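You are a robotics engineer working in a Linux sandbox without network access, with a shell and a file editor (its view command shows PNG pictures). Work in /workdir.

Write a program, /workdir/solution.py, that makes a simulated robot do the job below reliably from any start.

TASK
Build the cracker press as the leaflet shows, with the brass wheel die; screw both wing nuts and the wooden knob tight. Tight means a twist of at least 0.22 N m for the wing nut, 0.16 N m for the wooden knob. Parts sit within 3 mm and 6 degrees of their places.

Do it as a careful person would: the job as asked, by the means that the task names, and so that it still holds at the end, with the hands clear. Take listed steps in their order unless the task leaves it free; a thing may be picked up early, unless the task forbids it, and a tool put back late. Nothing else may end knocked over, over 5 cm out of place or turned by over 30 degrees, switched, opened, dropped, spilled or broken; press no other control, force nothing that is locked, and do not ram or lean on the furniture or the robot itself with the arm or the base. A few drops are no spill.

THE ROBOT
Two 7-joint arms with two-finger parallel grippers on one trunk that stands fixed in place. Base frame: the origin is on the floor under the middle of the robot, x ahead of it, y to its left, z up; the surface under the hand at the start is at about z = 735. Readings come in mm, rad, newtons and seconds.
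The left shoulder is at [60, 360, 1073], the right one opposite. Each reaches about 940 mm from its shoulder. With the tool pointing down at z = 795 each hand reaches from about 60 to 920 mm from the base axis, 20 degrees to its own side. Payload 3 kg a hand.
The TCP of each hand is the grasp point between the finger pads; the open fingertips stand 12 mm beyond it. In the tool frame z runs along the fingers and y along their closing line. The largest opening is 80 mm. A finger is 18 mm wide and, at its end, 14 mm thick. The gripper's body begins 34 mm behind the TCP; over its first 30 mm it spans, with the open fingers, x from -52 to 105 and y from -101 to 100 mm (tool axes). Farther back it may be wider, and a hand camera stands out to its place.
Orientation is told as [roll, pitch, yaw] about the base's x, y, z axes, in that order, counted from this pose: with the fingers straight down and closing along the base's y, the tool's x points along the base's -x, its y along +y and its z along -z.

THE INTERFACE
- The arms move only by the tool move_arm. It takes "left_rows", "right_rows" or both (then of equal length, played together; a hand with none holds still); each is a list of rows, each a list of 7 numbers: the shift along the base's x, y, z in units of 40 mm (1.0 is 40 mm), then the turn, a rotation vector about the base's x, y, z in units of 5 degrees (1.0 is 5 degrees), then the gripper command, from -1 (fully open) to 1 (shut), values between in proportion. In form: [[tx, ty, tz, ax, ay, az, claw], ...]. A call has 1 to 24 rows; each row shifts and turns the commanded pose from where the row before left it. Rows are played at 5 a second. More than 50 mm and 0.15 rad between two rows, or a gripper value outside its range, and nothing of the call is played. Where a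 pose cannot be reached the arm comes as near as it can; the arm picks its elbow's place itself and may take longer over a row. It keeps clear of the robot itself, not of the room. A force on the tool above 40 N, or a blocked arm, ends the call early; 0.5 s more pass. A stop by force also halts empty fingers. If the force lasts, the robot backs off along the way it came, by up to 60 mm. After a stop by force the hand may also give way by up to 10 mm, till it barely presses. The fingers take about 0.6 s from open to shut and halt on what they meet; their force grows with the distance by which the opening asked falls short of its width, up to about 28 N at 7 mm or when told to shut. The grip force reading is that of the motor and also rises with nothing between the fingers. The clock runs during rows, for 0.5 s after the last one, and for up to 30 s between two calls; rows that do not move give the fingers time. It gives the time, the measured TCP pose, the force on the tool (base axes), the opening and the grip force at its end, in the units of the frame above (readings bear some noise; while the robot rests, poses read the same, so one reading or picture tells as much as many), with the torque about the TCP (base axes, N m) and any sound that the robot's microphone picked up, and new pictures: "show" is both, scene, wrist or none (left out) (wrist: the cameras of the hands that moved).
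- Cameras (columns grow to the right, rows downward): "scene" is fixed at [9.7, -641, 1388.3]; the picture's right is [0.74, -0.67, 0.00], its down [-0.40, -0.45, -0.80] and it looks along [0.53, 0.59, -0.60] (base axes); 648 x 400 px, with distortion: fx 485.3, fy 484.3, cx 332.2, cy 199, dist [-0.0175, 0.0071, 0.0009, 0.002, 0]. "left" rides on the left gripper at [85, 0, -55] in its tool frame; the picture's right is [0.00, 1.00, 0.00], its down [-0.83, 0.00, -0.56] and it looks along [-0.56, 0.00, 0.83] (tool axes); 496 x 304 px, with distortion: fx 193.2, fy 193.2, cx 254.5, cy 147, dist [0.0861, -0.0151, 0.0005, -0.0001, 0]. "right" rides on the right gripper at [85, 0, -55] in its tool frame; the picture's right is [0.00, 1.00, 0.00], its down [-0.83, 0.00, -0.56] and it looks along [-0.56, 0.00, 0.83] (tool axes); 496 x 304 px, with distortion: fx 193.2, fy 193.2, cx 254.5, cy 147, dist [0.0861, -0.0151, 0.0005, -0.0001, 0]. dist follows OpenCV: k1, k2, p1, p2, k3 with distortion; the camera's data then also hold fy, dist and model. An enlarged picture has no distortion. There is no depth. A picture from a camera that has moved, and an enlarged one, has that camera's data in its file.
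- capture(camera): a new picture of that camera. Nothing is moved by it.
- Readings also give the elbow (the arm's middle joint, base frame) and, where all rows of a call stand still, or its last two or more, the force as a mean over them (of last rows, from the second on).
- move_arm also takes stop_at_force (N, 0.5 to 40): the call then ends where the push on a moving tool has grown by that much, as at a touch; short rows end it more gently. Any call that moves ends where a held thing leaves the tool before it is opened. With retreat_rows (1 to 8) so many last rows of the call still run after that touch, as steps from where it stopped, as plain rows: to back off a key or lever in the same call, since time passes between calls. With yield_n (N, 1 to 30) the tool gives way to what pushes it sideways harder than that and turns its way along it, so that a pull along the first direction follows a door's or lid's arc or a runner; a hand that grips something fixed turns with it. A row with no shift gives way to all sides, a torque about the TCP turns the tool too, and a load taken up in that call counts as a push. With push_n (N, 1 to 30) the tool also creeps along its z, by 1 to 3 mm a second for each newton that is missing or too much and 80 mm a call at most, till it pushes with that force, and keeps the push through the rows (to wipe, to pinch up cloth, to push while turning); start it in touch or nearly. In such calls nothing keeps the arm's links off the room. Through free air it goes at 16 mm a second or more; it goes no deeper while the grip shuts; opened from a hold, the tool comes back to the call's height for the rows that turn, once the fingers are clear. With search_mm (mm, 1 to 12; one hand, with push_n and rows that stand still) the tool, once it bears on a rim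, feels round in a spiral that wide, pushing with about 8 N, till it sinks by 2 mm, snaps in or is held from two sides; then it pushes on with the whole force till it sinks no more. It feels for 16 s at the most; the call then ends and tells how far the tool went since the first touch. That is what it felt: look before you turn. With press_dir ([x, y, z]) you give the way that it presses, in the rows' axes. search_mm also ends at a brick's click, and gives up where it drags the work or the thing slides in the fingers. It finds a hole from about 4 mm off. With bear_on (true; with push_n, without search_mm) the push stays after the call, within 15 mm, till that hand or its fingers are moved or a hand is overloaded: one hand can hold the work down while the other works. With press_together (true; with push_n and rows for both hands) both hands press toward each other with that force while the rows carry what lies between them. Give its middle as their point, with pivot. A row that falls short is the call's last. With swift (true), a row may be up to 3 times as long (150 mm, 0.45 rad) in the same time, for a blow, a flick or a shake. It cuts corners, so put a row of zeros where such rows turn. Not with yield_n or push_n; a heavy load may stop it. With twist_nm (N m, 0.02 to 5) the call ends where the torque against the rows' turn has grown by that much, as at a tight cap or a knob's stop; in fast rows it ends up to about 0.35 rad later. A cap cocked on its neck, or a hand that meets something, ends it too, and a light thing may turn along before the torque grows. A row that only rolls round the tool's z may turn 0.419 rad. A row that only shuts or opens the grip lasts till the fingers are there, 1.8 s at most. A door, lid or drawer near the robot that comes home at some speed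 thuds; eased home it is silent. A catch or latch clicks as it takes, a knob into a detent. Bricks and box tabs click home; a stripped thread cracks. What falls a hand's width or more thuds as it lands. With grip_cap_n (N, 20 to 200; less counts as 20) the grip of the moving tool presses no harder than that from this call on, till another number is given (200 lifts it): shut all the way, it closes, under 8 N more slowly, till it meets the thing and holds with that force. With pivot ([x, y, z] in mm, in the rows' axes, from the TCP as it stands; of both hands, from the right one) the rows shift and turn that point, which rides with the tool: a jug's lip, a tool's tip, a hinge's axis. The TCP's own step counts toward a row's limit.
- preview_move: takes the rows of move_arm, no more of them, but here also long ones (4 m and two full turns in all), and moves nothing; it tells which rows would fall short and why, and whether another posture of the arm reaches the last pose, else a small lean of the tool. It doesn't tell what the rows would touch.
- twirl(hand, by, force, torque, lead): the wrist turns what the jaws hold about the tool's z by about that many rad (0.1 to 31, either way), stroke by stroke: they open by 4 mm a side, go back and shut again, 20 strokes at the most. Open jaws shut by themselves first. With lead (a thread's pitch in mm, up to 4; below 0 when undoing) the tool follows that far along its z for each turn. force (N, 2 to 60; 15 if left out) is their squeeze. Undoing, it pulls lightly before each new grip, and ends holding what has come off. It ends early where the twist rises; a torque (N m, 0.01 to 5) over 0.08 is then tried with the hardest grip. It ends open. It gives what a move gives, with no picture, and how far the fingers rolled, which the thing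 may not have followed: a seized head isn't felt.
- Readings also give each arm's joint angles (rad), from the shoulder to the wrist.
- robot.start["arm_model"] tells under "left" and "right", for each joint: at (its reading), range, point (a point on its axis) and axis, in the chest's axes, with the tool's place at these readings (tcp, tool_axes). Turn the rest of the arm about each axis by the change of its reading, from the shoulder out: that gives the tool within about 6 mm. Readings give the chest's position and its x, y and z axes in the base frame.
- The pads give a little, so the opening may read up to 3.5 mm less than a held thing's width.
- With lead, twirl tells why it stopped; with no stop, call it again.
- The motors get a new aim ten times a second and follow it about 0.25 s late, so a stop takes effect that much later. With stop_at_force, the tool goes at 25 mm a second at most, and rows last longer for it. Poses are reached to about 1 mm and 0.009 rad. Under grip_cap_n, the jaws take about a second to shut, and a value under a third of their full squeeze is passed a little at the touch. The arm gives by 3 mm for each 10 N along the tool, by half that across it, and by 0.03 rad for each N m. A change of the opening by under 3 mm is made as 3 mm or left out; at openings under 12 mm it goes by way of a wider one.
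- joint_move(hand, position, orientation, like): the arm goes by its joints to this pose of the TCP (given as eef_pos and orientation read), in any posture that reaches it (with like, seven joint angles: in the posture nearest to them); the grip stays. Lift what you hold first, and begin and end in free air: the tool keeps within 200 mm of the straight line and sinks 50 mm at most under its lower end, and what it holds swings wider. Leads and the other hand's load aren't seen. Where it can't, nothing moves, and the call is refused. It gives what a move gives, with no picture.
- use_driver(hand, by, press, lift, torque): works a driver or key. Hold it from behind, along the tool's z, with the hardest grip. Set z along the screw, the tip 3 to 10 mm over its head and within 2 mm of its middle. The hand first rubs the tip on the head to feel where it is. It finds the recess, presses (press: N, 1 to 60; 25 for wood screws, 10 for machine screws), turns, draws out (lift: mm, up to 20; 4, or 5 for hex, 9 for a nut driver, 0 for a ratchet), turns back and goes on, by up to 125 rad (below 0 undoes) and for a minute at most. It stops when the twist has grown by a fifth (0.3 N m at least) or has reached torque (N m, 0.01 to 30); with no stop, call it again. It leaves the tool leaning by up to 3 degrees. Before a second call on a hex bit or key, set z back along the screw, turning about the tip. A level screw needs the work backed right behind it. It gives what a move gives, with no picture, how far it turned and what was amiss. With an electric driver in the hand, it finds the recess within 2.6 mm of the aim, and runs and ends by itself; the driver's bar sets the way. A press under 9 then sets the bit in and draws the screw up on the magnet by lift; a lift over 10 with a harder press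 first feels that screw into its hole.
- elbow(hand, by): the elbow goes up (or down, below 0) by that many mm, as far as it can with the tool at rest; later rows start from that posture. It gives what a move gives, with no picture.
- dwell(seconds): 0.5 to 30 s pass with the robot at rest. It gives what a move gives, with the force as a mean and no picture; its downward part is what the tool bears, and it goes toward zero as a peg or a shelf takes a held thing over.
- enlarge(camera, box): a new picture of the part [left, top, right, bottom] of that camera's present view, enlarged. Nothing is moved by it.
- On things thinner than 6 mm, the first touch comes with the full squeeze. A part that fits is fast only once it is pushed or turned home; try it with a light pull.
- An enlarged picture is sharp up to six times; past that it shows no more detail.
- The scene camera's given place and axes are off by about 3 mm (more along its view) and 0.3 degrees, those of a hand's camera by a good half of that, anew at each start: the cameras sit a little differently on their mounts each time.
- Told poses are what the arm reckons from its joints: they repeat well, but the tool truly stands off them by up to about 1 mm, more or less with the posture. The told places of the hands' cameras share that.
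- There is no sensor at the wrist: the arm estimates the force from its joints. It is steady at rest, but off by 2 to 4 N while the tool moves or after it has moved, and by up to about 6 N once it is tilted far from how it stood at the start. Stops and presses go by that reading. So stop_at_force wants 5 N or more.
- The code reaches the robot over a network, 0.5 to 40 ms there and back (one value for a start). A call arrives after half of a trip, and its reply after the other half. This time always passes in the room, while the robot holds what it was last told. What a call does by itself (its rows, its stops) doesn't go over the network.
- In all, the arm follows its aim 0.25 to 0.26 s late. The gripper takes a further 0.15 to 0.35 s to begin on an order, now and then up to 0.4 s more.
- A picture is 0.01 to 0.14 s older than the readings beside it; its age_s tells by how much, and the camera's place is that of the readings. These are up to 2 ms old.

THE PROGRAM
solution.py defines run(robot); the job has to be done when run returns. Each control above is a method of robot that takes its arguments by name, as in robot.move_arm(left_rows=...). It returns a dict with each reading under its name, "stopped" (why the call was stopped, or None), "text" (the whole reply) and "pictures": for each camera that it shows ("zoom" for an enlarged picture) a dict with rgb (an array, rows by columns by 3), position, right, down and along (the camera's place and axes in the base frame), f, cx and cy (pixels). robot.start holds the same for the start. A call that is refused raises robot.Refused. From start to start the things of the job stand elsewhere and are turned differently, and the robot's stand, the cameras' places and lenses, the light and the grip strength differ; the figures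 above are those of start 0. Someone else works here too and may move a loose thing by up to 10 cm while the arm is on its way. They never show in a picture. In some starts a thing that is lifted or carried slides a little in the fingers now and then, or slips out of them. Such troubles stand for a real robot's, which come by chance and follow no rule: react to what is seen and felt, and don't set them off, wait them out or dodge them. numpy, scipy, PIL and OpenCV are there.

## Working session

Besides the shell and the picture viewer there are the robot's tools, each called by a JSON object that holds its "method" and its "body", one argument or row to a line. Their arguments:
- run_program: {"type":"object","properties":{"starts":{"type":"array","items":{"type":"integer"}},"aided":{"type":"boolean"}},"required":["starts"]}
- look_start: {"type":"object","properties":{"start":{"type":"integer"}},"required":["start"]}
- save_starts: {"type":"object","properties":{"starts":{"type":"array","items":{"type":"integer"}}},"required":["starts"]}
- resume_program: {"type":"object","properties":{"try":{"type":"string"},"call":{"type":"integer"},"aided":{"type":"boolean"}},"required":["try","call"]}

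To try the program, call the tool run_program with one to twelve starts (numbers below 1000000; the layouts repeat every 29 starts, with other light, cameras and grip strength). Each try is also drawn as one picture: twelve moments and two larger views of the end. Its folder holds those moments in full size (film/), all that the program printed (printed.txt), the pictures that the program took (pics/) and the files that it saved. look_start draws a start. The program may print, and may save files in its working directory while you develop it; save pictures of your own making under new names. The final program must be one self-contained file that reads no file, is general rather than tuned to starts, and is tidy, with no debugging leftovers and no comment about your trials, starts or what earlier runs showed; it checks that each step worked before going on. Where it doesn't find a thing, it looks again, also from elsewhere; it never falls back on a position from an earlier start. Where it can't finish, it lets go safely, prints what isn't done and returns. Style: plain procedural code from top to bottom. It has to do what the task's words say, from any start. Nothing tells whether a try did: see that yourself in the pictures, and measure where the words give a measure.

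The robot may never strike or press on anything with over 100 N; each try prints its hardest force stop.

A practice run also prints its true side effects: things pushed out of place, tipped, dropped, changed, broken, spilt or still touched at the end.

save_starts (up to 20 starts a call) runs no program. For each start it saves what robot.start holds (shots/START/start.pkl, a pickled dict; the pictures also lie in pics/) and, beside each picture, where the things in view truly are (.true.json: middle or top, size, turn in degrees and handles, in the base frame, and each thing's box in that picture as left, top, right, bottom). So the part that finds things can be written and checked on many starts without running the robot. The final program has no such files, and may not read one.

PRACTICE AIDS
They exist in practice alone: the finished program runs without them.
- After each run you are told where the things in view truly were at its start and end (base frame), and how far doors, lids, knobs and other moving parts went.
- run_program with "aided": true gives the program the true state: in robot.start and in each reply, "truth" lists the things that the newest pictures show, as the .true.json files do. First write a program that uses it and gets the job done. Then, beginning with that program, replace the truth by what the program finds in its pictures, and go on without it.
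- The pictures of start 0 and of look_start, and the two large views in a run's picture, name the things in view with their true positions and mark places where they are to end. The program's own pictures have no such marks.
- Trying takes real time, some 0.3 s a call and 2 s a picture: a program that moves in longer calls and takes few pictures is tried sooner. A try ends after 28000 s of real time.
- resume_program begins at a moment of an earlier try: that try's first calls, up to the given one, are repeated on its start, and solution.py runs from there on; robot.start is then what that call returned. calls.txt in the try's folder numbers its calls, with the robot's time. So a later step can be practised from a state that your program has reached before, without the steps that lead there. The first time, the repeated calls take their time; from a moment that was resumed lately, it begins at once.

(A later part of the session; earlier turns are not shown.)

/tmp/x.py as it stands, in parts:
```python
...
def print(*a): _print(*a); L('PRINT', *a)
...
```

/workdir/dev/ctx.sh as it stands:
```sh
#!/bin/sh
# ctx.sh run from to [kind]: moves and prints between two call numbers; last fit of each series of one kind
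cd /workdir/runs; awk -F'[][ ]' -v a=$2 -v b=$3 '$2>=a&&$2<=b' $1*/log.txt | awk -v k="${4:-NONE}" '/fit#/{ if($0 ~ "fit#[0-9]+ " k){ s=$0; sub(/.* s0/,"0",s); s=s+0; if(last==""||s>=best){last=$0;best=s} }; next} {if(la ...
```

```bash
cd /workdir/dev; sed -n 1,175p p1_shapes.py
```

```text
"""Builds the cracker press in the order of its leaflet. Lengths are in mm; poses are 4 x 4 matrices."""
from contextlib import suppress
from itertools import chain, product
from types import SimpleNamespace

import cv2
import numpy as np
from scipy.spatial import cKDTree
from scipy.spatial.distance import cdist
from scipy.spatial.transform import Rotation

cv2.setNumThreads(1)

TABLE = 735.0
POST_X, POST_TOP = 56.0, 191.0
HANDS = ('left', 'right')

now = SimpleNamespace()  # the robot, its last reading and what is known of the things


# ---------------------------------------------------------------- poses

def shift(x=0.0, y=0.0, z=0.0):
    pose = np.eye(4)
    pose[:3, 3] = x, y, z
    return pose


def turn(axis, degrees):
    c, s = np.cos(np.radians(degrees)), np.sin(np.radians(degrees))
    i, j = {'x': (1, 2), 'y': (2, 0), 'z': (0, 1)}[axis]
    pose = np.eye(4)
    pose[i, i], pose[i, j], pose[j, i], pose[j, j] = c, -s, s, c
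    return pose


def turns_of(period):
    return [turn('z', yaw) for yaw in range(0, 360, period or 5)]


def inverse(pose):
    back = np.eye(4)
    back[:3, :3] = pose[:3, :3].T
    back[:3, 3] = -pose[:3, :3].T @ pose[:3, 3]
    return back


def apply(pose, points):
    return np.asarray(points, float) @ pose[:3, :3].T + pose[:3, 3]


def unit(vectors):
    return vectors / np.maximum(np.linalg.norm(vectors, axis=-1, keepdims=True), 1e-9)


def wrap(degrees, period=360.0):
    return (degrees + period / 2) % period - period / 2


def heading(pose):
    return np.degrees(np.arctan2(pose[1, 0], pose[0, 0]))


def tilt(pose):
    return np.degrees(np.arccos(np.clip(pose[2, 2], -1, 1)))


def apart(a, b):
    """The level distance between two poses."""
    return np.linalg.norm(a[:2, 3] - b[:2, 3])


def upright(pose, pivot=(0, 0, 0)):
    """A pose without its tilt, turned about a point of its own."""
    return shift(*apply(pose, pivot)) @ turn('z', heading(pose)) @ shift(*-np.array(pivot, float))


def unrolled(pose):
    """The pose of a thing on its side, turned about its axis until its x is level."""
    return pose @ turn('z', -np.degrees(np.arctan2(pose[2, 0], pose[2, 1])))


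def at_height(pose, z):
    return shift(z=z - pose[2, 3]) @ pose


def neighbours(pose, by):
    return [pose @ shift(x, y) for x, y in ((by, 0), (-by, 0), (0, by), (0, -by))]


def best_of(results):
    """The result, a pose with its score, that scores highest."""
    return max(results, key=lambda result: result[1])


DOWN = turn('y', 180)


# ---------------------------------------------------------------- shapes of the things

def block(x0, x1, y0, y1, z0, z1, frame=np.eye(4)):
    middle = shift((x0 + x1) / 2, (y0 + y1) / 2, (z0 + z1) / 2)
    return False, frame @ middle, np.abs([x1 - x0, y1 - y0, z1 - z0]) / 2


def cylinder(r, z0, z1, x=0.0, y=0.0, frame=np.eye(4)):
    return True, frame @ shift(x, y, (z0 + z1) / 2), np.array([r, r, (z1 - z0) / 2])


def line(a, b, spacing=2.0):
    """Points along an edge, each followed by the edge's direction."""
    a, b = np.array(a, float), np.array(b, float)
    n = max(2, int(np.linalg.norm(b - a) / spacing))
    points = a + (np.arange(n)[:, None] + 0.5) / n * (b - a)
    return np.hstack([points, np.tile(unit(b - a), (n, 1))])


def polyline(corners, spacing=2.0):
    return np.vstack([line(a, b, spacing) for a, b in zip(corners, corners[1:])])


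def rectangle(x, y, z, spacing=4.0):
    return polyline([(x, y, z), (-x, y, z), (-x, -y, z), (x, -y, z), (x, y, z)], spacing)


def circle(r, z, x=0.0, n=48):
    a = np.arange(n) * 2 * np.pi / n
    return np.column_stack([x + r * np.cos(a), r * np.sin(a), np.full(n, z), -np.sin(a), np.cos(a), np.zeros(n)])


def skin(solid, spacing):
    """Points all over the surface of a solid."""
    is_round, frame, half = solid
    x, y, z = (np.linspace(-h, h, 2 + int(2 * h / spacing)) for h in half)
    if is_round:
        rings = [(half[0], h) for h in z] + [(r, h) for r in x[(x > 0) & (x < half[0])] for h in z[[0, -1]]]
        points = np.vstack([circle(r, h, n=max(8, int(2 * np.pi * r / spacing)))[:, :3] for r, h in rings])
    else:
        points = np.stack(np.meshgrid(x, y, z), -1).reshape(-1, 3)
        points = points[(np.abs(points) > half - 1e-6).any(1)]
    return apply(frame, points)


def shape(solids, edges, tubes, colour, face, period=0, spacing=5.0, yaws=None):
    """A thing's model. Solids hide and obstruct; edges and the flanks of tubes (r, z0, z1, x) are matched in
    pictures; face holds points of the thing's colour; period is its symmetry about z (0: round), and yaws the range
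    of headings in which it is sought."""
    return dict(solids=solids, edges=np.vstack(edges), tubes=tubes, colour=colour, face=np.vstack(face)[:, :3],
                period=period, yaws=yaws or (0, period), skin=np.vstack([skin(s, spacing) for s in solids]))


def face_of(model, pose):
    """Points that show a model's colour; those of a round thing on its side lie along its axis."""
    is_round, _, half = model['solids'][0]
    if is_round and 45 < tilt(pose) < 135 and model is not SHAPES['nut']:
        return apply(pose, line((0, 0, 1), (0, 0, 2 * half[2] - 1), half[2] / 6)[:, :3])
    return apply(pose, model['face'] * (1, 1, tilt(pose) < 135))


def tube(r, bore, height, colour):
    core = [line((0, 0, 0), (0, 0, height), 3)] if colour == 'black' else []
    return shape([cylinder(r, 0, height)], [circle(r - 0.25, height), circle(bore, height, n=32), circle(r, 0)],
                 [(r, 0, height, 0)], colour, [circle((r + bore) / 2, height, n=16)] + core)


def disc(colour):
    return shape([cylinder(24, 0, 10)], [circle(23.6, 10, n=64), circle(24, 0.4, n=32)], (), colour,
                 [circle(20, 10, n=16)])


def tray(fittings):
    rims = [block(-125, 125, 136 * s, 140 * s, 0, 10.5) for s in (-1, 1)]
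    rims += [block(121 * s, 125 * s, -140, 140, 0, 10.5) for s in (-1, 1)]
    return shape(rims + fittings, [rectangle(125, 140, 12, 10), rectangle(125, 140, 0, 10)], (), 'slate',
                 [rectangle(110, 125, 6, 20)], 360, 6, (-135, -45))
```

```bash
cd /workdir/runs; cat > /workdir/dev/wing.py <<'E'
import re,glob,sys
for f in sorted(glob.glob('/workdir/runs/0[23]*/log.txt')):
    ls=open(f).read().split('\n')
    for i,l in enumerate(ls):
        if 'plan_shift -> (' in l and re.search(r"\)', 37, ",l):
            out=[]; lastfit=''
            for j in range(i+1,min(i+400,len(ls))):
                m=ls[j]
                if 'plan_shift' in m: out.append('replan'); break
                if 'fit#' in m and ' nut ' in m: lastfit=m
                if re.search(r' mv . 1 ',m):
                    out.append(re.sub(r' F .*','',m.split(' mv ')[1])); out.append(re.search(r'nut \[[^]]*\] (\([^)]*\))',lastfit).group(1)); out.append(lastfit.split('err')[-1] if 'err' in lastfit else '')
                    out.append('FAIL' if 'PRINT' in ls[j+1] else 'ok')
                    for k in range(j+1,min(j+30,len(ls))):
                        if 'fit#' in ls[k] and out[-1]=='ok': out.append(ls[k].split('moved')[1][:45]); break
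                    break
                if 'PRINT' in m: out.append(m[-40:]); break
            print(f.split('/')[-2],l.split(']')[0],l.split('->')[1].split('cpu')[0][9:-12],*out)
E
python3 /workdir/dev/wing.py | cut -c1-260
```

```text
032_start45 [519 943s , '(0.0 7.3 12.4 y90.0 t64.0)' r 1 (393.9 -109.1 750.6 y-15.2 t26.1) w36.8 (406.0 -112.3 743.4 h-105.8 t90.1)  [-0.1  0.6 -0.6] yaw -106 tilt 90 ok  [ 1.   0.1 -1. ] s0.93 err [-1.2  0.6 -0. ] 
032_start46 [402 757s , '(0.0 7.4 15.6 y-90.0 t52.0)' r 1 (406.8 -236.7 756.6 y31.7 t38.0) w34.9 (393.5 -244.3 749.2 h121.8 t90.0)  [ 1.4  0.2 -0.8] yaw 122 tilt 90 ok  [-1.5  0.3  1.8] s0.66 err [ 1.5  1.1 -2. ] 
032_start46 [425 802s , '(0.0 6.5 10.2 y90.0 t72.0)' r 1 (452.8 -254.2 755.8 y164.3 t17.3) w34.6 (442.1 -250.6 749.2 h74.0 t89.3)  [ 0.2  0.6 -0.6] yaw -104 tilt 90 ok  [ 0.6  0.2 -1.2] s0.59 err [ 1.6 -0.   0.4] 
032_start46 [542 1008s , '(-0.0 7.0 11.3 y90.0 t68.0)' r 1 (408.2 -73.0 750.5 y62.1 t21.7) w36.4 (413.4 -62.6 743.3 h-28.1 t89.8)  [ 0.5  1.1 -0.6] yaw -27 tilt 90 ok  [ 0.3  0.  -0.8] s0.82 err [ 0.5 -0.1  0.6] 
032_start46 [574 1099s , '(0.0 6.7 10.4 y90.0 t72.0)' r 1 (433.5 -218.5 756.3 y148.3 t18.1) w34.9 (424.4 -212.2 752.9 h56.6 t90.4)  [1.2 1.1 2.8] yaw 60 tilt 90 ok  [-0.7 -0.   0.3] s0.60 err [ 0.2  1.1 -0.1] 
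032_start47 [347 611s , '(-0.0 6.8 10.3 y90.0 t72.0)' r 1 (656.8 -172.0 749.9 y52.4 t18.3) w36.2 (663.5 -163.4 743.4 h-37.2 t90.3)  [0.1 0.2 0.3] yaw -38 tilt 90 ok  [ 0.6  0.2 -1.1] s0.89 err [-0.2 -0.5  1. ] 
032_start47 [455 806s , '(0.0 7.0 12.4 y90.0 t64.0)' r 1 (500.0 -30.9 750.3 y75.1 t26.1) w35.4 (503.1 -18.6 743.4 h-14.6 t90.2)  [0.4 0.2 0.3] yaw 166 tilt 90 ok  [ 1.3  0.1 -1.3] s0.64 err [-0.2 -1.2  0.3] 
033_start30 [252 387s  '(0.0 7.3 12.4 y90.0 t64.0)' l 1 (466.0 -342.2 757.6 y-109.9 t25.7) w35.3 (462.5 -352.1 752.1 h160.3 t89.8)  [0.1 0.8 2.1] yaw 161 tilt 90 ok  [ 0.9 -1.1 -0.1] s0.51 err [ 43.5  97.9 176.
033_start30 [270 421s , '(0.0 6.6 10.4 y90.0 t72.0)' r 1 (497.0 -355.2 756.0 y171.5 t18.7) w36.3 (485.8 -353.4 749.5 h81.3 t90.4)  [-0.8  0.  -0.6] yaw 81 tilt 90 ok  [0.4 0.  0. ] s0.65 err [ 0.8 -0.1  0.6] yaw
033_start30 [385 626s , '(0.0 7.0 12.3 y90.0 t64.0)' r 1 (471.6 -327.8 756.5 y45.7 t25.1) w36.6 (480.5 -318.6 749.5 h-44.2 t89.2)  [ 0.2  0.9 -0.4] yaw -45 tilt 90 ok  [ 0.8  0.  -1.1] s0.84 err [-1.1 -0.5  0.3] 
033_start31 [391 626s , '(0.0 6.7 10.3 y90.0 t72.0)' r 1 (581.0 -198.7 750.0 y151.0 t18.1) w36.8 (567.9 -191.8 748.5 h62.6 t90.0)  [-3.7  1.4  4.5] yaw 61 tilt 90 ok  [ 1.1  0.2 -1.2] s0.86 err [ 0.3 -0.4  0.5] 
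033_start32 [273 408s , '(-0.0 6.7 10.2 y90.0 t72.0)' r 1 (692.3 -215.2 755.6 y-26.9 t17.4) w36.1 (701.7 -220.0 749.1 h-117.1 t89.2)  [-0.6  0.8  0.2] yaw -118 tilt 90 ok  [ 0.4  0.1 -0.3] s0.58 err [-1.2  1.8  0.8] 
033_start32 [372 574s , '(0.0 7.0 12.4 y90.0 t64.0)' r 1 (536.8 -246.9 756.0 y167.9 t25.8) w36.1 (522.6 -243.8 753.5 h77.0 t89.9)  [-1.2  1.9  4.5] yaw 78 tilt 90 ok  [-1.9  0.1  1.4] s0.58 err [-2.2  1.4 -0.9] 
033_start75 [253 375s , '(0.0 7.4 15.6 y-90.0 t52.0)' r 1 (406.4 -237.0 756.9 y32.0 t38.3) w35.1 (392.9 -245.0 749.3 h121.9 t90.2)  [ 0.8 -0.5 -0.7] yaw 122 tilt 90 ok  [-0.6  0.3  0.3] s0.63 err [ 0.3  0.6 -0.3] 
033_start75 [369 578s , '(0.0 6.9 12.2 y90.0 t64.0)' r 1 (407.9 -71.8 750.5 y58.6 t24.7) w35.6 (415.1 -60.8 743.3 h-31.6 t88.7)  [ 0.7 -1.7  0.5] yaw -30 tilt 90 ok  [ 0.3  0.1 -1.4] s0.66 err [-0.6 -3.1  1.1] 
033_start76 [389 633s , '(-0.0 6.5 10.2 y90.0 t72.0)' r 1 (668.4 -130.0 749.7 y60.6 t17.2) w36.5 (673.2 -121.2 743.5 h-29.1 t89.2)  [0.1 0.6 0.6] yaw -30 tilt 90 ok  [ 1.   0.1 -1.1] s0.88 err [-0.8 -0.2  1.3] 
033_start77 [263 389s , '(0.0 7.3 13.4 y90.0 t60.0)' r 1 (542.6 -216.6 757.1 y41.4 t29.8) w34.8 (551.1 -210.5 751.2 h-50.8 t89.5)  [-2.  -2.1  1.3] yaw -50 tilt 90 ok  [ 0.8 -0.  -1.2] s0.69 err [-0.8 -0.9  0.6] 
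033_start77 [421 685s , '(-0.0 7.3 12.4 y90.0 t64.0)' r 1 (698.3 -286.1 756.4 y136.1 t26.0) w34.8 (692.0 -279.1 751.4 h43.4 t89.9)  [ 2.2 -1.7  1.4] yaw 45 tilt 90 ok  [ 1.4  0.1 -1.3] s0.61 err [ 1.1 -0.6  1.3] 
034_start35 [266 394s , '(0.0 7.2 12.4 y90.0 t64.0)' r 1 (582.3 -370.9 756.9 y135.0 t26.2) w36.0 (573.1 -361.9 749.3 h45.1 t90.0)  [-0.5 -0.3  0.3] yaw 44 tilt 90 ok  [-0.1 -0.2 -0.3] s0.65 err [-0.1 -0.4  0.3] 
034_start35 [381 620s , '(-0.0 7.4 13.4 y90.0 t60.0)' r 1 (554.0 -268.2 756.3 y-31.2 t29.5) w36.0 (566.8 -275.0 749.2 h-121.0 t89.7)  [ 0.8 -0.6  0.2] yaw -121 tilt 90 ok  [-0.   0.1  0.1] s0.61 err [-0.3  0.6  0.4] 
034_start36 [327 537s , '(0.0 6.6 13.4 y90.0 t60.0)' r 1 (512.5 -394.9 756.4 y10.1 t29.7) w34.7 (526.8 -392.8 749.3 h-79.7 t89.9)  [ 1.5  0.3 -0.7] yaw -79 tilt 90 ok  [ 0.   0.1 -0.5] s0.65 err [-0.3 -0.6  0.6] 
034_start36 [442 761s , '(0.0 7.0 12.3 y90.0 t64.0)' r 1 (526.3 -342.8 757.2 y46.3 t25.3) w35.4 (534.6 -333.6 749.4 h-43.3 t89.4)  [ 0.4 -0.2  0.5] yaw -44 tilt 90 ok  [-0.6  0.1 -0.3] s0.69 err [ 0.7 -0.3  0.6] 
034_start37 [281 446s , '(-0.0 7.4 15.6 y-90.0 t52.0)' r 1 (589.7 -200.8 756.6 y-33.3 t37.9) w36.2 (576.4 -192.6 749.2 h56.8 t89.8)  [0.2 0.6 0.2] yaw 57 tilt 90 ok  [-0.9  0.2  0.6] s0.71 err [ 0.5 -0.4 -1.7] 
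034_start37 [384 640s , '(-0.0 7.3 1.0 y90.0 t120.0)', r 1 (574.7 -298.5 760.1 y-19.9 t29.8) w0.0 (574.5 -298.8 749.3 h-109.8 t90.0)  [ 0.6 -0.2 -0.7] yaw -109 tilt 90 FAIL
034_start37 [408 714s , '(0.0 7.5 0.6 y90.0 t124.0)', r 1 (575.9 -316.4 758.5 y-2.4 t34.1) w18.2 (575.2 -316.9 749.3 h-92.4 t89.9)  [-0.2  0.5  0.3] yaw -92 tilt 90 FAIL
034_start37 [496 981s , '(0.0 6.4 2.6 y90.0 t108.0)', replan
034_start37 [498 985s , '(-0.0 6.3 3.2 y90.0 t104.0)', r 1 (634.0 -269.7 755.9 y11.0 t13.9) w16.0 (637.3 -269.4 749.2 h-79.2 t90.1)  [-0.   0.7 -0.8] yaw -78 tilt 90 FAIL
034_start37 [513 1011s , '(0.0 6.8 2.5 y90.0 t108.0)', r 1 (622.7 -263.3 759.7 y-2.4 t19.7) w19.8 (623.7 -263.3 749.1 h-93.3 t88.1)  [ 0.3  0.2 -0.5] yaw -92 tilt 90 FAIL
034_start37 [536 1065s , '(0.0 7.4 1.0 y90.0 t120.0)', r 1 (588.7 -262.9 757.3 y9.5 t29.7) w15.4 (589.3 -262.7 749.2 h-80.2 t90.3)  [-0.   0.5  0.2] yaw -80 tilt 90 FAIL
034_start37 [551 1096s , '(0.0 7.4 0.6 y90.0 t124.0)', r 1 (574.0 -259.2 756.9 y17.8 t34.2) w18.6 (574.9 -258.2 749.1 h-72.9 t89.6)  [0.8 0.8 0.2] yaw -74 tilt 90 FAIL
034_start37 [574 1177s , '(0.0 5.0 1.0 y90.0 t120.0)', replan
034_start44 [378 619s , '(-0.0 6.7 10.3 y90.0 t72.0)' r 1 (730.5 -364.5 756.1 y137.4 t17.7) w35.9 (722.5 -357.5 749.3 h47.6 t89.9)  [0.2 0.4 0.3] yaw 46 tilt 90 ok  [ 0.5 -0.  -1. ] s0.60 err [0.7 0.3 0.9] yaw
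034_start75 [252 375s , '(0.0 7.4 15.6 y-90.0 t52.0)' r 1 (406.1 -236.4 757.2 y32.0 t38.3) w34.9 (392.9 -245.3 749.3 h121.9 t90.1)  [ 0.8 -0.8 -0.7] yaw 122 tilt 90 ok  [-0.4  0.2  0.3] s0.63 err [-0.   0.2 -0.7] 
034_start75 [379 610s , '(0.0 6.9 12.2 y90.0 t64.0)' r 1 (409.4 -73.0 750.4 y58.9 t25.0) w35.1 (416.4 -61.7 743.2 h-32.0 t89.0)  [ 0.8 -1.6 -0.6] yaw -29 tilt 90 ok  [-0.2  0.2 -0.9] s0.63 err [ 0.2 -2.3  0.6] 
037_start58 [369 623s , '(0.0 7.0 15.3 y-90.0 t52.0)' r 1 (633.4 -383.1 756.1 y60.4 t36.5) w35.8 (625.7 -396.8 749.1 h149.8 t88.3)  [-0.1 -0.6  0.4] yaw 150 tilt 90 ok  [-1.7  0.3  1.2] s0.70 err [ 0.5  0.1 -1.3] 
037_start60 [583 1390s , '(-0.0 6.7 10.3 y90.0 t72.0)' r 1 (580.4 -196.2 750.2 y148.7 t18.1) w35.6 (571.5 -190.4 743.3 h58.8 t90.0)  [0.5 0.2 0.3] yaw 60 tilt 90 ok  [ 0.2  0.1 -0.8] s0.62 err [0.5 0.3 0.8] yaw
037_start62 [280 464s , '(0.0 4.4 10.4 y90.0 t72.0)' r 1 (569.3 -232.2 755.5 y-58.3 t18.4) w34.9 (574.9 -242.6 749.4 h-148.8 t90.5)  [ 0.4 -0.6 -0.7] yaw -150 tilt 90 ok  [-0.   0.  -0.5] s0.64 err [-0.1  0.9  1. ] 
037_start62 [395 677s , '(0.0 6.9 11.3 y90.0 t68.0)' r 1 (717.5 -74.3 749.7 y163.2 t21.9) w0.0 (707.1 -71.3 743.4 h73.1 t89.7)  [ 0.1 -0.4 -0.6] yaw 75 tilt 90 FAIL
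037_start62 [417 748s , '(-0.0 7.3 12.4 y90.0 t64.0)' r 1 (673.9 -76.8 750.6 y-11.9 t26.3) w15.5 (686.8 -79.4 743.3 h-102.2 t90.4)  [ 1.5 -0.2 -0.7] yaw 79 tilt 90 FAIL
037_start62 [447 840s , '(0.0 7.1 11.4 y90.0 t68.0)' r 1 (698.8 -63.5 750.5 y51.7 t22.1) w35.1 (705.9 -53.9 743.3 h-38.4 t90.4)  [0.4 0.9 0.2] yaw -39 tilt 90 ok  [ 0.5  0.1 -0.5] s0.65 err [0.2 0.1 0.6] yaw
037_start63 [302 514s , '(-0.0 7.0 11.4 y90.0 t68.0)' r 1 (607.6 -325.0 756.1 y-53.8 t21.7) w35.3 (614.8 -334.1 749.1 h-144.2 t90.0)  [-0.4  0.4 -0.9] yaw -145 tilt 90 ok  [-0.1  0.1  0. ] s0.63 err [0.1 1.5 0.1] yaw
037_start63 [403 724s , '(0.0 6.6 10.3 y90.0 t72.0)' r 1 (491.0 -89.3 756.1 y154.7 t18.0) w36.4 (481.3 -84.5 749.4 h64.5 t90.0)  [-0.2  1.   0.4] yaw 65 tilt 90 ok  [ 0.7  0.2 -0.5] s0.68 err [0.3 0.2 1. ] yaw
037_start66 [291 520s  '(-0.0 6.7 10.4 y90.0 t72.0)' replan
037_start66 [294 537s  '(-0.0 6.7 10.3 y90.0 t72.0)' l 1 (576.1 -215.4 755.9 y-28.1 t18.6) w35.4 (586.4 -220.4 749.4 h-118.2 t90.8)  [ 1.1 -0.5  0.2] yaw -119 tilt 90 ok  [ 0.6  0.1 -0.5] s0.63 err [-0.6 -0.2  1.3] 
037_start66 [410 759s , '(0.0 6.9 12.2 y90.0 t64.0)' r 1 (586.6 -198.2 757.3 y177.0 t24.8) w34.7 (573.6 -197.7 749.2 h87.2 t89.1)  [-0.9  0.8 -0.6] yaw 88 tilt 90 ok  [-0.6  0.4 -0.2] s0.66 err [ 0.6 -0.3  0.9] 
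037_start66 [465 1032s  '(-0.0 7.1 17.7 y-90.0 t44.0)' as stopped: the pose is out of its reach
037_start68 [389 763s , '(-0.0 7.1 11.4 y90.0 t68.0)' replan
037_start68 [391 768s , '(0.0 7.3 12.4 y90.0 t64.0)' r 1 (503.1 -330.2 755.7 y133.7 t26.2) w35.4 (494.0 -320.6 749.1 h43.1 t90.2)  [-0.8  0.7 -0.9] yaw 45 tilt 90 ok  [-0.6  0.3  0.3] s0.61 err [-0.  -0.5 -0.3] 
037_start68 [495 965s , '(0.0 6.7 10.3 y90.0 t72.0)' ] PRINT nut: the nut is not where it was
037_start68 [571 1179s  '(0.0 7.4 13.5 y90.0 t60.0)' replan
037_start68 [575 1189s  '(0.0 7.4 13.5 y90.0 t60.0)' replan
037_start68 [579 1197s  '(0.0 7.4 13.5 y90.0 t60.0)' ] PRINT nut: the nut is not where it was
037_start68 [657 1428s , '(0.0 6.7 10.3 y90.0 t72.0)' r 1 (441.8 -239.5 756.8 y14.9 t17.9) w36.7 (451.8 -236.8 749.4 h-75.4 t90.1)  [-0.3 -0.4  0.4] yaw -75 tilt 125 ok  [ 1.7  0.  -4.1] s0.39 err [-3.4 -0.7  3.7] 
037_start68 [673 1462s , '(0.0 7.4 12.7 y90.0 t64.0)' r 1 (476.5 -258.7 757.5 y59.9 t28.4) w35.4 (483.2 -246.5 749.6 h-30.0 t92.6)  [ 0.9  0.4 -0.9] yaw -29 tilt 90 ok  [ 0.4  0.2 -0.4] s0.64 err [-0.5 -1.3  0.7] 
037_start68 [690 1495s , '(0.0 7.4 13.5 y90.0 t60.0)' r 1 (499.1 -355.2 756.6 y80.4 t30.1) w36.7 (500.9 -341.4 749.4 h-9.6 t90.2)  [ 0.1  0.3 -0.6] yaw -9 tilt 90 ok  [ 0.1  0.1 -0.4] s0.84 err [-0.3 -0.6  0.6] 
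037_start69 [310 492s , '(0.0 6.7 10.3 y90.0 t72.0)' r 1 (552.5 -276.9 755.5 y110.7 t18.3) w35.3 (549.1 -267.3 749.3 h20.5 t90.2)  [-0.2 -0.1 -0.7] yaw 22 tilt 90 ok  [ 0.6  0.1 -0.5] s0.62 err [ 0.1 -0.5  0.9] 
037_start69 [410 675s , '(0.0 7.3 13.4 y90.0 t60.0)' r 1 (748.0 -368.1 756.1 y64.5 t29.9) w0.0 (754.8 -356.2 749.3 h-26.7 t89.8)  [ 0.1  0.4 -0.7] yaw -26 tilt 90 FAIL
037_start69 [482 848s , '(0.0 6.6 10.2 y90.0 t72.0)' r 1 (726.8 -330.5 755.8 y-43.3 t16.9) w35.6 (734.5 -338.1 749.1 h-132.9 t88.9)  [-0.1  0.1  0.3] yaw 46 tilt 90 ok  [-0.8  0.1 -0.7] s0.64 err [ 0.3 -0.2  0.7] 
037_start74 [352 578s , '(0.0 7.3 12.4 y90.0 t64.0)' r 1 (392.9 -106.9 752.3 y-13.9 t26.4) w15.8 (407.1 -109.9 743.3 h-104.2 t90.3)  [ 1.9 -0.3 -0.8] yaw -105 tilt 90 FAIL
```

```bash
cd /workdir/dev; sed -n 175,271p p1_shapes.py; ./ctx.sh 037_start74 345 356 nut 190; ./ctx.sh 037_start69 408 447 nut 190
```

```text
                 [rectangle(110, 125, 6, 20)], 360, 6, (-135, -45))


def wing(side):
    outline = [(8.5, 2.8), (15.2, 6.2), (18.8, 14), (17, 21), (11, 21), (7.3, 12)]
    flanks = [polyline([(side * x, y, z) for x, z in outline], 2) for y in (-2, 2)]
    return np.vstack(flanks + [line((side * x, -2, z), (side * x, 2, z), 1) for x, z in outline[2:5]])


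SIDES = (-1, 1)
SHEET = turn('y', 26.8)
SHAPES = {
    'base': shape([block(-84.8, 84.8, -54.7, 54.7, 0, 15), cylinder(32.5, 15, 22)]
                  + [cylinder(r, 15, z, s * POST_X) for r, z in ((3.8, POST_TOP - 3), (3, POST_TOP)) for s in SIDES],
                  [rectangle(84.8, 54.7, 15, 8), rectangle(85, 55, 1.3, 12)]
                  + [circle(2.9, POST_TOP, s * POST_X, 24) for s in SIDES],
                  [(r, z0, z1, s * POST_X) for r, z0, z1 in ((3.73, 22, 160), (3.94, 165, 187)) for s in SIDES], 'red',
                  [rectangle(77, 47, 15, 12), rectangle(40, 38, 15, 12)], 180),
    'dish': shape([cylinder(27.3, 0, 18), cylinder(28.5, 12, 18)],
                  [circle(28.5, 18, n=64), circle(27, 18, n=32), circle(27.3, 0, n=32)], (), 'steel',
                  [circle(20, 18, n=12), circle(8, 18, n=4)]),
    'black spacer': tube(8.95, 5.15, 46, 'black'),
    'white spacer': tube(8.95, 5.15, 90, 'white'),
    'holder': shape([block(-70, 70, -28.6, 28.6, 0, 8), cylinder(28.7, 8, 25)],
                    [rectangle(70, 28.6, 8), rectangle(70, 28.6, 0, 8), circle(28.7, 25), circle(25.9, 25)]
                    + [circle(4.8, 8, s * POST_X, 20) for s in SIDES], (), 'steel',
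                    [line((42 * s, -22, 8), (42 * s, 22, 8), 6) for s in SIDES], 180),
    'die': disc('brass'),
    'spare die': disc('steel'),
    'barrel': tube(24, 21, 80, 'steel'),
    'plunger': shape([cylinder(20, 0, 14), block(-4.75, 4.75, -4.75, 4.75, 14, 128), cylinder(3.8, 128, 140)],
                     [circle(19.7, 14), circle(20, 0, n=24), rectangle(4.75, 4.75, 128, 1.5), circle(3.6, 139, n=16)]
                     + [line((4.75 * a, 4.75 * b, 14), (4.75 * a, 4.75 * b, 128), 6) for a in SIDES for b in SIDES],
                     [(3.7, 128, 139, 0)], 'white', [circle(14, 14, n=16)], 90),
    'top plate': shape([block(-70, 70, -26, 26, 0, 12)],
                       [rectangle(70, 26, 12), rectangle(70, 26, 0, 6), rectangle(5.5, 5.5, 12, 2)]
                       + [circle(5, 12, s * POST_X, 16) for s in SIDES], (), 'red',
                       [rectangle(64, 19, 12, 10)], 180),
    'nut': shape([cylinder(8.3, 0, 12)] + [block(8 * s, 17 * s, -2, 2, 7, 21) for s in SIDES],
                 [circle(8.3, 12, n=32), circle(4.6, 12, n=16), circle(8.3, 0, n=32), wing(-1), wing(1)],
                 [(8.3, 0, 12, 0)], 'brass',
                 [line((10 * s, 0, 8), (15 * s, 0, 18), 3) for s in SIDES] + [circle(6.5, 9, n=6)], 180, 3),
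    'ring': tube(15, 7.8, 14, 'blue'),
    'knob': shape([cylinder(11, 0, 18), cylinder(21, 19, 38)], [circle(11, 0, n=24)], [(11, 0, 16, 0)], 'beech',
                  [circle(16, 39, n=12), circle(6, 41, n=4)]),
    'left tray': tray([block(x - 4, x + 4, y - 20, y + 20, 6, 14) for x in (-75, 5) for y in (-20, 80)]
                      + [cylinder(3.5, 6, 24, x, y) for x, y in ((-85, -95), (-20, -95), (85, 45), (85, 105))]),
    'right tray': tray([cylinder(16, 6, 12, x, -20) for x in (-78, 0)]),
    'leaflet': shape([block(0, 1, -210, 210, 0, 297, SHEET)],
                     [polyline(apply(SHEET, [(0, 210, 297), (0, 210, 0), (0, -210, 0), (0, -210, 297)]), 8)], (),
                     'white', [apply(SHEET, line((0, -200, 4), (0, 200, 4), 10)[:, :3])], 360, 12, (-45, 45)),
}
KNOB_HEAD = np.array([(21, 19), (24, 24), (24, 32), (20, 38), (10, 41)])


def fingers(opening):
    """The solids of both fingers in the tool's frame."""
    solids = []
    for s in SIDES:
        face = shift(y=s * opening / 2)
        solids += [block(-9, 9, 0, 14 * s, -5, 12.5, face), block(-10.5, 10.5, 10 * s, 24 * s, -34, -22, face),
                   block(-10, 10, -3.5, 3.5, -21, 0, face @ shift(0, 11.5 * s, -4) @ turn('x', 27 * s))]
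    return solids


def finger_shape(opening):
    ridges = [((8.2, 2, 9.9), (8.2, 13, 9.9)), ((-9.3, 0.4, -2.9), (-9.3, 0.4, 1.6)),
              ((8.7, 14.4, -2.4), (8.7, 14.4, 8.6)), ((8.7, 9.6, -2.4), (8.7, 9.6, 8.6)),
              ((8.7, 15.5, -5.4), (9.7, 21.5, -15.4)), ((7.7, 9.8, -4.4), (-8.3, 9.8, -4.4))]
    edges = [line(*[(x, s * (opening / 2 + y), z) for x, y, z in ends], 0.7) for ends in ridges for s in SIDES]
    return dict(solids=[], edges=np.vstack(edges), tubes=())


def placed(solids, pose):
    return [(is_round, pose @ frame, half) for is_round, frame, half in solids]


def solids_of(things):
    return [solid for thing in things for solid in placed(SHAPES[thing['kind']]['solids'], thing['pose'])]


def points_of(things):
    return np.vstack([np.zeros((0, 3))] + [apply(thing['pose'], SHAPES[thing['kind']]['skin']) for thing in things])


def height_of(kind):
    return SHAPES[kind]['skin'][:, 2].max()


def middle(kind, pose):
    return apply(pose, (0, 0, height_of(kind) / 2))


def resting(kind, lean, floor):
    """The pose of a thing that is tipped by lean about its x, with its middle over the origin, on a floor."""
    pose = turn('x', lean) @ shift(z=-height_of(kind) / 2)
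    return shift(z=floor - apply(pose, SHAPES[kind]['skin'])[:, 2].min()) @ pose
[345 562s]    mv r 4 (360.8 -209.0 794.7 y119.4 t0.3) w11.6 q7 -91 {25}  
[346 562s] fit#574 nut [114] (365.6 -205.7 779.0 h-60.6 t89.9) moved [ 3.9  0.1 -0.1] s0.85 err [-0.5  0.2  0. ] yaw -61 tilt 90
[346 562s] plan_put right -> (6, '(404.4 -112.4 743.2 h-104.9 t90.1)') cpu 3.0
[347 569s]    mv r 13 (398.3 -110.5 924.2 y75.1 t1.9) w11.6 q7 -43   
[348 572s]    mv r 13 (398.5 -111.4 788.6 y75.1 t1.9) w11.6 q7 -35   
[349 574s]    mv r 6 (398.2 -111.4 766.5 y75.1 t1.9) w11.6 q7 -34 {7.0}  
[350 575s]    mv r 5 (398.7 -111.1 758.9 y75.1 t1.7) w11.6 q7 -33 {7.0} STOP the force on the tool changed by as much as was asked; the commanded p 
[351 576s]    mv r 1 (398.7 -111.1 758.9 y75.1 t1.7) w23.6 q7 -33   
[352 578s]    mv r 6 (398.1 -111.6 798.6 y75.1 t1.7) w23.6 q7 -35   
[352 578s] plan_put right -> ((5.8), '(394.3 -134.7 739.0 h60.0 t14.0)') cpu 4.0
[352 578s] plan_shift -> ('right', '(0.0 7.3 12.4 y90.0 t64.0)', 37, True) cpu 5.6
[353 588s]    mv r 19 (391.4 -109.1 920.3 y-15.2 t26.1) w49.6 q7 76   
[354 588s] fit#585 nut [115] (404.9 -110.4 742.8 h-105.4 t90.1) moved [-2.1 -0.  -0.4] s0.57 err [-0.2 -0.6 -1.3] yaw -105 tilt 90
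[355 592s]    mv r 10 (391.8 -109.0 789.2 y-15.1 t26.4) w49.6 q7 90   
[408 674s]    mv r 1 (627.5 -28.9 927.1 y92.0 t0.1) w27.7 q7 -58   
[409 675s]    mv r 5 (627.0 -29.0 977.4 y92.0 t0.1) w27.7 q7 -59   
[410 675s] fit#722 nut [136] (627.2 -29.0 908.9 h-54.8 t0.0) moved [-0.4 -0.5 -0.1] s0.80 err [ 0.2  0.  -0.6] yaw 125 tilt 0
[410 675s] look_at_seat -> ('(627.2 -29.0 908.9 h-54.8 t0.0)', (0.64)) cpu 0.5
[410 675s] ==== checkpoint 10 real 1476
[410 675s] plan_put right -> ((5.8), '(727.0 -331.4 744.4 h30.0 t10.0)') cpu 0.4
[410 675s] plan_shift -> ('right', '(0.0 7.3 13.4 y90.0 t60.0)', 37, True) cpu 0.9
[411 680s]    mv r 12 (749.6 -370.1 915.8 y64.5 t29.9) w49.8 q7 -94   
[412 680s] fit#732 nut [137] (753.9 -357.9 749.8 h-26.5 t89.7) moved [-1.1 -0.2  0.5] s0.59 err [-0.8 -1.3 -0.2] yaw -26 tilt 90
[413 683s]    mv r 9 (749.8 -370.1 795.8 y64.3 t29.8) w49.8 q7 -102   
[414 683s] fit#764 nut [138] (754.4 -356.8 749.5 h-25.3 t89.9) moved [-0.   0.3  0.2] s0.81 err [-0.1 -0.3 -0.5] yaw -26 tilt 90
[415 688s]    mv r 3 (748.7 -369.8 776.1 y64.5 t29.8) w49.8 q7 -103   
[416 689s]    mv r 4 (748.2 -368.4 756.7 y64.3 t29.8) w49.8 q7 -104 {7.0}  
[417 690s]    mv r 1 (748.0 -368.1 756.1 y64.5 t29.9) w0.0 q7 -104  STOP the held thing left the tool; the commanded pose is now the measured o 
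[417 690s] PRINT nut: the nut is not between the fingers
[418 692s]    mv r 1 (747.9 -368.2 756.3 y64.5 t29.9) w11.9 q7 -104   
[419 693s]    mv r 6 (748.1 -368.3 796.1 y64.5 t29.9) w11.9 q7 -102   
[420 699s]    mv r 24 (743.7 -321.0 1020.1 y-67.9 t12.9) w79.5 q7 57   
[421 700s]    mv r 2 (744.5 -318.1 1019.7 y-74.7 t15.0) w79.5 q7 62   
[423 702s]    mv r 12 (714.1 -357.4 1020.0 y0.5 t14.9) w79.5 q7 -5   
[425 706s]    mv r 12 (743.6 -395.5 1020.4 y75.0 t14.9) w79.5 q7 -72   
[426 706s] fit#783 nut [139, 140, 141] (732.3 11.3 909.0 h-179.2 t0.0) moved [0. 0. 0.] s0.00 err [105.3  40.3  -0.5] yaw 125 tilt 0
[426 706s] look_at_seat -> ('(732.3 11.3 909.0 h20.8 t0.0)', 0.0) cpu 0.3
[426 706s] find nut (757.1 -312.6 749.3 h-157.3 t90.3) s0.31
[426 706s] find nut None s0.00
[426 706s] find nut None s0.00
[426 706s] find nut None s0.00
[426 706s] fit#795 nut [139, 140, 141] (732.3 11.3 921.0 h170.8 t0.0) moved [0. 0. 0.] s0.00 err [105.3  40.3  11.5] yaw 125 tilt 0
[426 706s] find_anyhow -> ('(757.1 -312.6 749.3 h-157.3 t90.3)', (0.308035193239181)) cpu 5.3
[427 716s]    mv r 22 (740.1 -265.1 1020.0 y-70.4 t15.2) w79.5 q7 63   
[429 719s]    mv r 13 (713.3 -306.3 1019.7 y4.7 t14.9) w79.5 q7 -5   
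[431 722s]    mv r 13 (746.6 -342.0 1019.9 y80.0 t14.9) w79.5 q7 -72   
[432 722s] fit#804 nut [142, 143, 144] (732.3 11.3 909.0 h-179.2 t0.0) moved [0. 0. 0.] s0.00 err [105.3  40.3  -0.5] yaw 125 tilt 0
[432 722s] look_at_seat -> ('(732.3 11.3 909.0 h20.8 t0.0)', 0.0) cpu 0.2
[432 722s] find nut (757.3 -312.0 749.3 h-157.1 t90.2) s0.34
[432 722s] find nut None s0.00
[432 722s] find nut None s0.00
[432 722s] find nut None s0.00
[432 722s] fit#816 nut [142, 143, 144] (732.3 11.3 921.0 h170.8 t0.0) moved [0. 0. 0.] s0.00 err [105.3  40.3  11.5] yaw 125 tilt 0
[432 722s] find_anyhow -> ('(757.3 -312.0 749.3 h-157.1 t90.2)', (0.33887747277321184)) cpu 5.9
[432 722s] fit#825 nut [139, 140, 141] (732.3 11.3 909.0 h-179.2 t0.0) moved [0. 0. 0.] s0.00 err [105.3  40.3  -0.5] yaw 125 tilt 0
[432 722s] look_at_seat -> ('(732.3 11.3 909.0 h20.8 t0.0)', 0.0) cpu 0.3
[432 722s] find nut (747.6 -291.2 738.7 h109.0 t0.0) s0.09
[432 722s] find nut None s0.00
[432 722s] find nut None s0.00
[432 722s] find nut None s0.00
[432 722s] fit#837 nut [139, 140, 141] (732.3 11.3 921.0 h170.8 t0.0) moved [0. 0. 0.] s0.00 err [105.3  40.3  11.5] yaw 125 tilt 0
[432 722s] find_anyhow -> ('(747.6 -291.2 738.7 h109.0 t0.0)', (0.08999795914624259)) cpu 4.5
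[433 738s]    mv r 22 (734.2 -254.1 1020.1 y-69.2 t15.0) w79.5 q7 62   
[435 740s]    mv r 12 (708.2 -295.7 1020.1 y5.8 t14.7) w79.5 q7 -5   
[437 744s]    mv r 12 (742.0 -330.2 1020.3 y80.8 t15.2) w79.5 q7 -71   
[438 744s] fit#846 nut [145, 146, 147] (732.3 11.3 909.0 h-179.2 t0.0) moved [0. 0. 0.] s0.00 err [105.3  40.3  -0.5] yaw 125 tilt 0
[438 744s] look_at_seat -> ('(732.3 11.3 909.0 h20.8 t0.0)', 0.0) cpu 0.2
[438 744s] find nut (757.1 -312.1 749.2 h-159.0 t90.1) s0.38
[438 744s] find nut None s0.00
[438 744s] find nut None s0.00
[438 744s] find nut None s0.00
[438 744s] fit#858 nut [145, 146, 147] (732.3 11.3 921.0 h170.8 t0.0) moved [0. 0. 0.] s0.00 err [105.3  40.3  11.5] yaw 125 tilt 0
[438 744s] find_anyhow -> ('(757.1 -312.1 749.2 h-159.0 t90.1)', (0.3839186090362969)) cpu 5.2
[438 744s] plan_put right -> (6, '(734.4 -274.0 749.3 h-45.0 t90.1)') cpu 3.7
[438 744s] plan_shift -> ('right', '(-0.0 15.0 6.0 y90.0 t90.1)', 16, False) cpu 4.3
[439 759s]    mv r 23 (753.8 -306.7 912.7 y-69.2 t0.2) w28.7 q7 61   
[440 759s] fit#875 nut [148] (756.8 -312.8 746.3 h-158.7 t90.1) moved [0.5 0.5 1.1] s0.53 err [ 0.  -0.  -2.7] yaw 21 tilt 125
[441 762s]    mv r 9 (754.6 -306.9 795.5 y-69.1 t0.2) w28.7 q7 58   
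[442 762s] fit#896 nut [148, 149] (757.1 -312.6 747.2 h-157.8 t90.0) moved [0.1 0.4 1.9] s0.49 err [ 0.1  0.1 -1.8] yaw 21 tilt 125
[443 766s]    mv r 3 (754.6 -306.6 776.1 y-67.2 t0.2) w28.7 q7 56   
[444 768s]    mv r 3 (754.8 -306.9 765.0 y-67.2 t0.2) w28.7 q7 56 {7.0}  
[445 769s]    mv r 1 (755.6 -306.5 769.3 y-67.2 t0.3) w0.0 q7 57   
[445 769s] PRINT nut: the nut is not between the fingers
[446 770s]    mv r 1 (755.3 -306.4 769.5 y-67.1 t0.3) w11.9 q7 57   
[447 772s]    mv r 6 (754.6 -306.9 804.0 y-67.1 t0.4) w11.9 q7 57   
```

```bash
cd /workdir/dev; ./ctx.sh 037_start66 395 480 NONE 200 | grep -v "find nut\|look_at_seat" | head -90; ls; sed -n 415,432p ../runs/037_start66/calls.txt | cut -c1-400
```

```text
[395 723s] ==== checkpoint 10 real 1553
[395 723s] plan_put left -> (6, '(574.5 -201.2 749.3 h90.0 t88.8)') cpu 2.4
[395 723s] plan_shift -> ('left', '(5.0 15.0 6.3 y180.0 t88.8)', 13, False) cpu 3.3
[396 729s]    mv l 9 (553.2 -203.6 987.1 y-54.4 t0.1) w25.2 q7 3   
[398 734s]    mv l 13 (553.0 -203.4 798.1 y-54.4 t0.1) w25.2 q7 5   
[400 739s]    mv l 3 (552.1 -202.1 777.9 y-51.1 t0.5) w25.2 q7 8   
[401 740s]    mv l 3 (552.4 -201.7 764.4 y-51.1 t0.5) w25.2 q7 8 {7.0}  
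[402 741s]    mv l 1 (552.4 -201.7 764.5 y-51.1 t0.5) w11.6 q7 8   
[403 743s]    mv l 4 (552.5 -202.5 794.3 y-51.1 t0.5) w11.6 q7 9 {25}  
[404 743s] plan_put left -> (6, '(574.5 -201.1 749.3 h89.7 t88.7)') cpu 2.7
[405 750s]    mv l 15 (579.6 -197.3 923.4 y-89.7 t0.1) w11.6 q7 -32   
[406 752s]    mv l 12 (579.4 -197.8 794.3 y-90.1 t0.2) w11.6 q7 -32   
[407 754s]    mv l 6 (580.6 -198.0 771.7 y-90.1 t0.2) w11.6 q7 -32 {7.0}  
[408 756s]    mv l 5 (580.4 -197.1 764.3 y-90.1 t0.5) w11.6 q7 -32 {7.0}  
[409 757s]    mv l 1 (580.4 -197.1 764.3 y-90.1 t0.5) w23.5 q7 -32   
[410 759s]    mv l 6 (580.3 -197.2 802.3 y-90.1 t0.5) w23.5 q7 -32   
[410 759s] plan_put right -> ((4.8), '(585.0 -176.2 745.0 h45.0 t14.0)') cpu 19.8
[410 759s] plan_shift -> ('right', '(0.0 6.9 12.2 y90.0 t64.0)', 37, True) cpu 20.8
[411 785s]    mv l 23 (459.5 430.3 1029.6 y0.1 t0.2) w23.5 q7 -12   
[412 791s]    mv r 24 (577.5 -218.8 914.8 y165.4 t22.7) w50.0 q7 -125   
[413 792s]    mv r 3 (587.2 -200.6 914.6 y179.6 t24.6) w50.0 q7 -136   
[415 795s]    mv r 9 (587.5 -197.5 796.1 y176.9 t25.0) w50.0 q7 -133   
[417 799s]    mv r 3 (586.8 -198.1 775.3 y177.0 t24.8) w50.0 q7 -133   
[418 801s]    mv r 4 (586.7 -198.2 757.4 y177.0 t24.8) w50.0 q7 -133 {7.0}  
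[419 802s]    mv r 1 (586.6 -198.2 757.3 y177.0 t24.8) w34.7 q7 -133   
[420 804s]    mv r 4 (586.5 -198.0 787.0 y177.0 t24.8) w34.7 q7 -133 {25}  
[421 804s] plan_put right -> ((4.9), '(660.0 198.8 743.3 h60.7 t16.0)') cpu 16.5
[422 825s]    mv r 19 (633.4 67.4 982.8 y171.5 t24.1) w34.3 q7 -93   
[422 825s] PRINT nut: the right hand was stopped: the pose is out of its reach
[422 825s] plan_put right -> ((4.9), '(660.0 198.8 743.3 h60.7 t16.0)') cpu 11.5
[423 837s]    mv r 8 (633.6 67.1 982.6 y171.5 t24.0) w34.3 q7 -93   
[423 837s] PRINT nut: the right hand was stopped: the pose is out of its reach
[423 837s] plan_put right -> ((4.9), '(660.0 198.8 743.3 h60.7 t16.0)') cpu 11.3
[424 849s]    mv r 8 (633.5 67.2 982.6 y171.5 t24.0) w34.3 q7 -93   
[424 849s] PRINT nut: the right hand was stopped: the pose is out of its reach
[424 849s] plan_put right -> ((4.9), '(660.0 198.8 743.3 h60.7 t16.0)') cpu 11.8
[425 862s]    mv r 8 (633.5 67.1 982.6 y171.5 t24.0) w34.3 q7 -93   
[425 862s] PRINT nut: the right hand was stopped: the pose is out of its reach
[425 862s] plan_put right -> ((4.9), '(660.0 198.8 743.3 h60.7 t16.0)') cpu 12.0
[426 875s]    mv r 8 (633.5 67.1 982.6 y171.5 t24.0) w34.3 q7 -93   
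[426 875s] PRINT nut: the right hand was stopped: the pose is out of its reach
[426 875s] plan_put right -> ((4.9), '(660.0 198.8 743.3 h60.7 t16.0)') cpu 11.2
[427 887s]    mv r 8 (633.6 67.1 982.6 y171.5 t24.0) w34.3 q7 -93   
[427 887s] PRINT nut: the right hand was stopped: the pose is out of its reach
[427 887s] plan_put right -> ((4.9), '(660.0 198.8 743.3 h60.7 t16.0)') cpu 10.6
[428 899s]    mv r 8 (633.5 67.2 982.6 y171.5 t24.0) w34.3 q7 -93   
[428 899s] PRINT nut: the right hand was stopped: the pose is out of its reach
[428 899s] plan_put right -> ((4.9), '(660.0 198.8 743.3 h60.7 t16.0)') cpu 9.9
[429 910s]    mv r 8 (633.5 67.1 982.6 y171.5 t24.0) w34.3 q7 -93   
[429 910s] PRINT nut: the right hand was stopped: the pose is out of its reach
[429 910s] plan_put right -> ((4.9), '(660.0 198.8 743.3 h60.7 t16.0)') cpu 10.0
[430 920s]    mv r 8 (633.5 67.1 982.6 y171.5 t24.0) w34.3 q7 -93   
[430 920s] PRINT nut: the right hand was stopped: the pose is out of its reach
[430 920s] plan_put right -> ((4.9), '(660.0 198.8 743.3 h60.7 t16.0)') cpu 9.9
[431 931s]    mv r 8 (633.6 67.1 982.6 y171.5 t24.0) w34.3 q7 -93   
[431 931s] PRINT nut: the right hand was stopped: the pose is out of its reach
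[431 931s] plan_put right -> ((4.9), '(660.0 198.8 743.3 h60.7 t16.0)') cpu 10.3
[432 942s]    mv r 8 (633.5 67.1 982.7 y171.5 t24.0) w0.0 q7 -93  STOP the held thing left the tool; the commanded pose is now the measured o thud, thud
[432 942s] PRINT nut: the nut slipped out of the fingers
[433 943s]    mv r 1 (633.5 67.2 982.7 y171.5 t24.0) w11.9 q7 -93   
[434 945s]    mv r 6 (635.2 65.4 1015.1 y171.5 t24.0) w11.9 q7 -94   
[435 950s]    mv r 24 (467.0 -408.2 1033.6 y6.5 t1.0) w11.9 q7 34   
[436 951s]    mv r 2 (459.3 -429.4 1033.0 y-0.2 t0.1) w11.9 q7 38   
[437 956s]    mv l 16 (638.7 106.8 1020.0 y-102.1 t15.1) w79.9 q7 -62   
[439 958s]    mv l 12 (595.0 85.5 1019.7 y-27.0 t15.1) w79.9 q7 4   
[441 962s]    mv l 12 (603.8 38.0 1020.4 y47.7 t15.4) w79.9 q7 70   
[442 962s] find_anyhow -> ('(576.6 7.8 743.4 h20.2 t90.2)', (0.4997948849266979)) cpu 10.7
[443 976s]    mv l 13 (459.3 430.5 1030.2 y-0.1 t0.2) w79.9 q7 -7   
[444 980s]    mv r 14 (549.3 24.4 1020.3 y-40.6 t15.0) w79.9 q7 104   
[446 983s]    mv r 13 (547.8 -24.6 1020.1 y34.2 t15.1) w79.9 q7 33   
[448 986s]    mv r 13 (593.8 -39.9 1020.1 y109.7 t14.9) w79.9 q7 -40   
[449 986s] find_anyhow -> ('(576.7 8.2 743.3 h20.7 t90.1)', (0.6228459465751323)) cpu 6.9
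[449 986s] plan_put left -> (6, '(592.4 81.3 743.3 h-45.0 t90.1)') cpu 0.7
[449 986s] plan_shift -> ('left', '(0.0 15.0 6.0 y-180.0 t90.1)', 13, False) cpu 0.9
[450 998s]    mv r 17 (460.4 -429.8 1033.3 y-0.3 t0.3) w79.9 q7 37   
[451 1002s]    mv l 15 (578.8 2.7 912.1 y5.5 t0.1) w25.8 q7 45   
[453 1005s]    mv l 9 (578.9 2.8 789.5 y5.5 t0.2) w25.8 q7 47   
[455 1008s]    mv l 3 (579.4 2.8 769.1 y5.0 t0.3) w25.8 q7 47   
[456 1009s]    mv l 3 (579.5 2.6 758.3 y5.0 t0.3) w25.8 q7 47 {7.0}  
[457 1010s]    mv l 1 (579.6 2.5 758.5 y5.0 t0.3) w12.6 q7 47   
[458 1012s]    mv l 4 (579.5 2.6 788.5 y5.1 t0.3) w12.6 q7 46 {25}  
[459 1012s] plan_put left -> (6, '(592.3 81.3 743.2 h-44.4 t89.4)') cpu 0.6
[460 1022s]    mv l 14 (590.4 76.8 935.9 y-45.0 t0.2) w12.6 q7 -12   
[461 1025s]    mv l 14 (590.0 76.7 786.6 y-45.0 t0.1) w12.6 q7 -6   
[462 1027s]    mv l 6 (590.5 77.2 764.3 y-45.0 t0.1) w12.6 q7 -6 {7.0}  
[463 1029s]    mv l 5 (591.1 76.3 758.4 y-45.0 t0.0) w12.6 q7 -5 {7.0}  
[464 1030s]    mv l 1 (590.9 76.2 758.4 y-45.0 t0.1) w24.5 q7 -5   
[465 1032s]    mv l 6 (590.1 76.2 796.2 y-45.0 t0.1) w24.5 q7 -6   
[465 1032s] plan_put left -> ((6.0), '(635.0 223.8 743.0 h90.0 t14.0)') cpu 1.4
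[465 1032s] plan_shift -> ('left', '(-0.0 7.1 17.7 y-90.0 t44.0)', 37, True) cpu 1.7
ba.py
bad.py
bad1.pkl
bad12.pkl
bad13.pkl
bad2.pkl
bak
build.sh
ctx.sh
dbg1.py
drops.py
e.py
e1.py
e2.py
e3.py
e4.py
e5.py
e6.py
e7.py
ed.py
hook.py
io0.py
lg.sh
lib0.py
list.py
list.txt
m.png
m2.png
mc.py
mc2.py
mc3.py
mont.py
mont0.png
mont12.png
mont18.png
mont6.png
o0.txt
o1.txt
o2.txt
p1_shapes.py
p2_vision.py
p3_motion.py
p4_look.py
p5_take.py
p6_build.py
p7_shift.py
p8_seek.py
p9_job.py
pl0.txt
pl1.txt
plan.py
r1.py
r2.py
r3.py
reg.py
sc.py
stock
stock.py
t.py
t2.py
top.py
tv.py
tv2.py
why.py
wing.py
worse1.pkl
worse2.pkl
415 795.1 s move_arm
416 795.1 s enlarge
417 799.2 s move_arm
418 800.6 s move_arm
419 802.2 s move_arm
420 803.9 s move_arm
421 803.9 s enlarge
422 824.8 s move_arm
423 837.2 s move_arm
424 849.4 s move_arm
425 862.2 s move_arm
426 875.1 s move_arm
427 887.2 s move_arm
428 898.8 s move_arm
429 909.6 s move_arm
430 920.5 s move_arm
431 931.4 s move_arm
432 942.0 s move_arm
```

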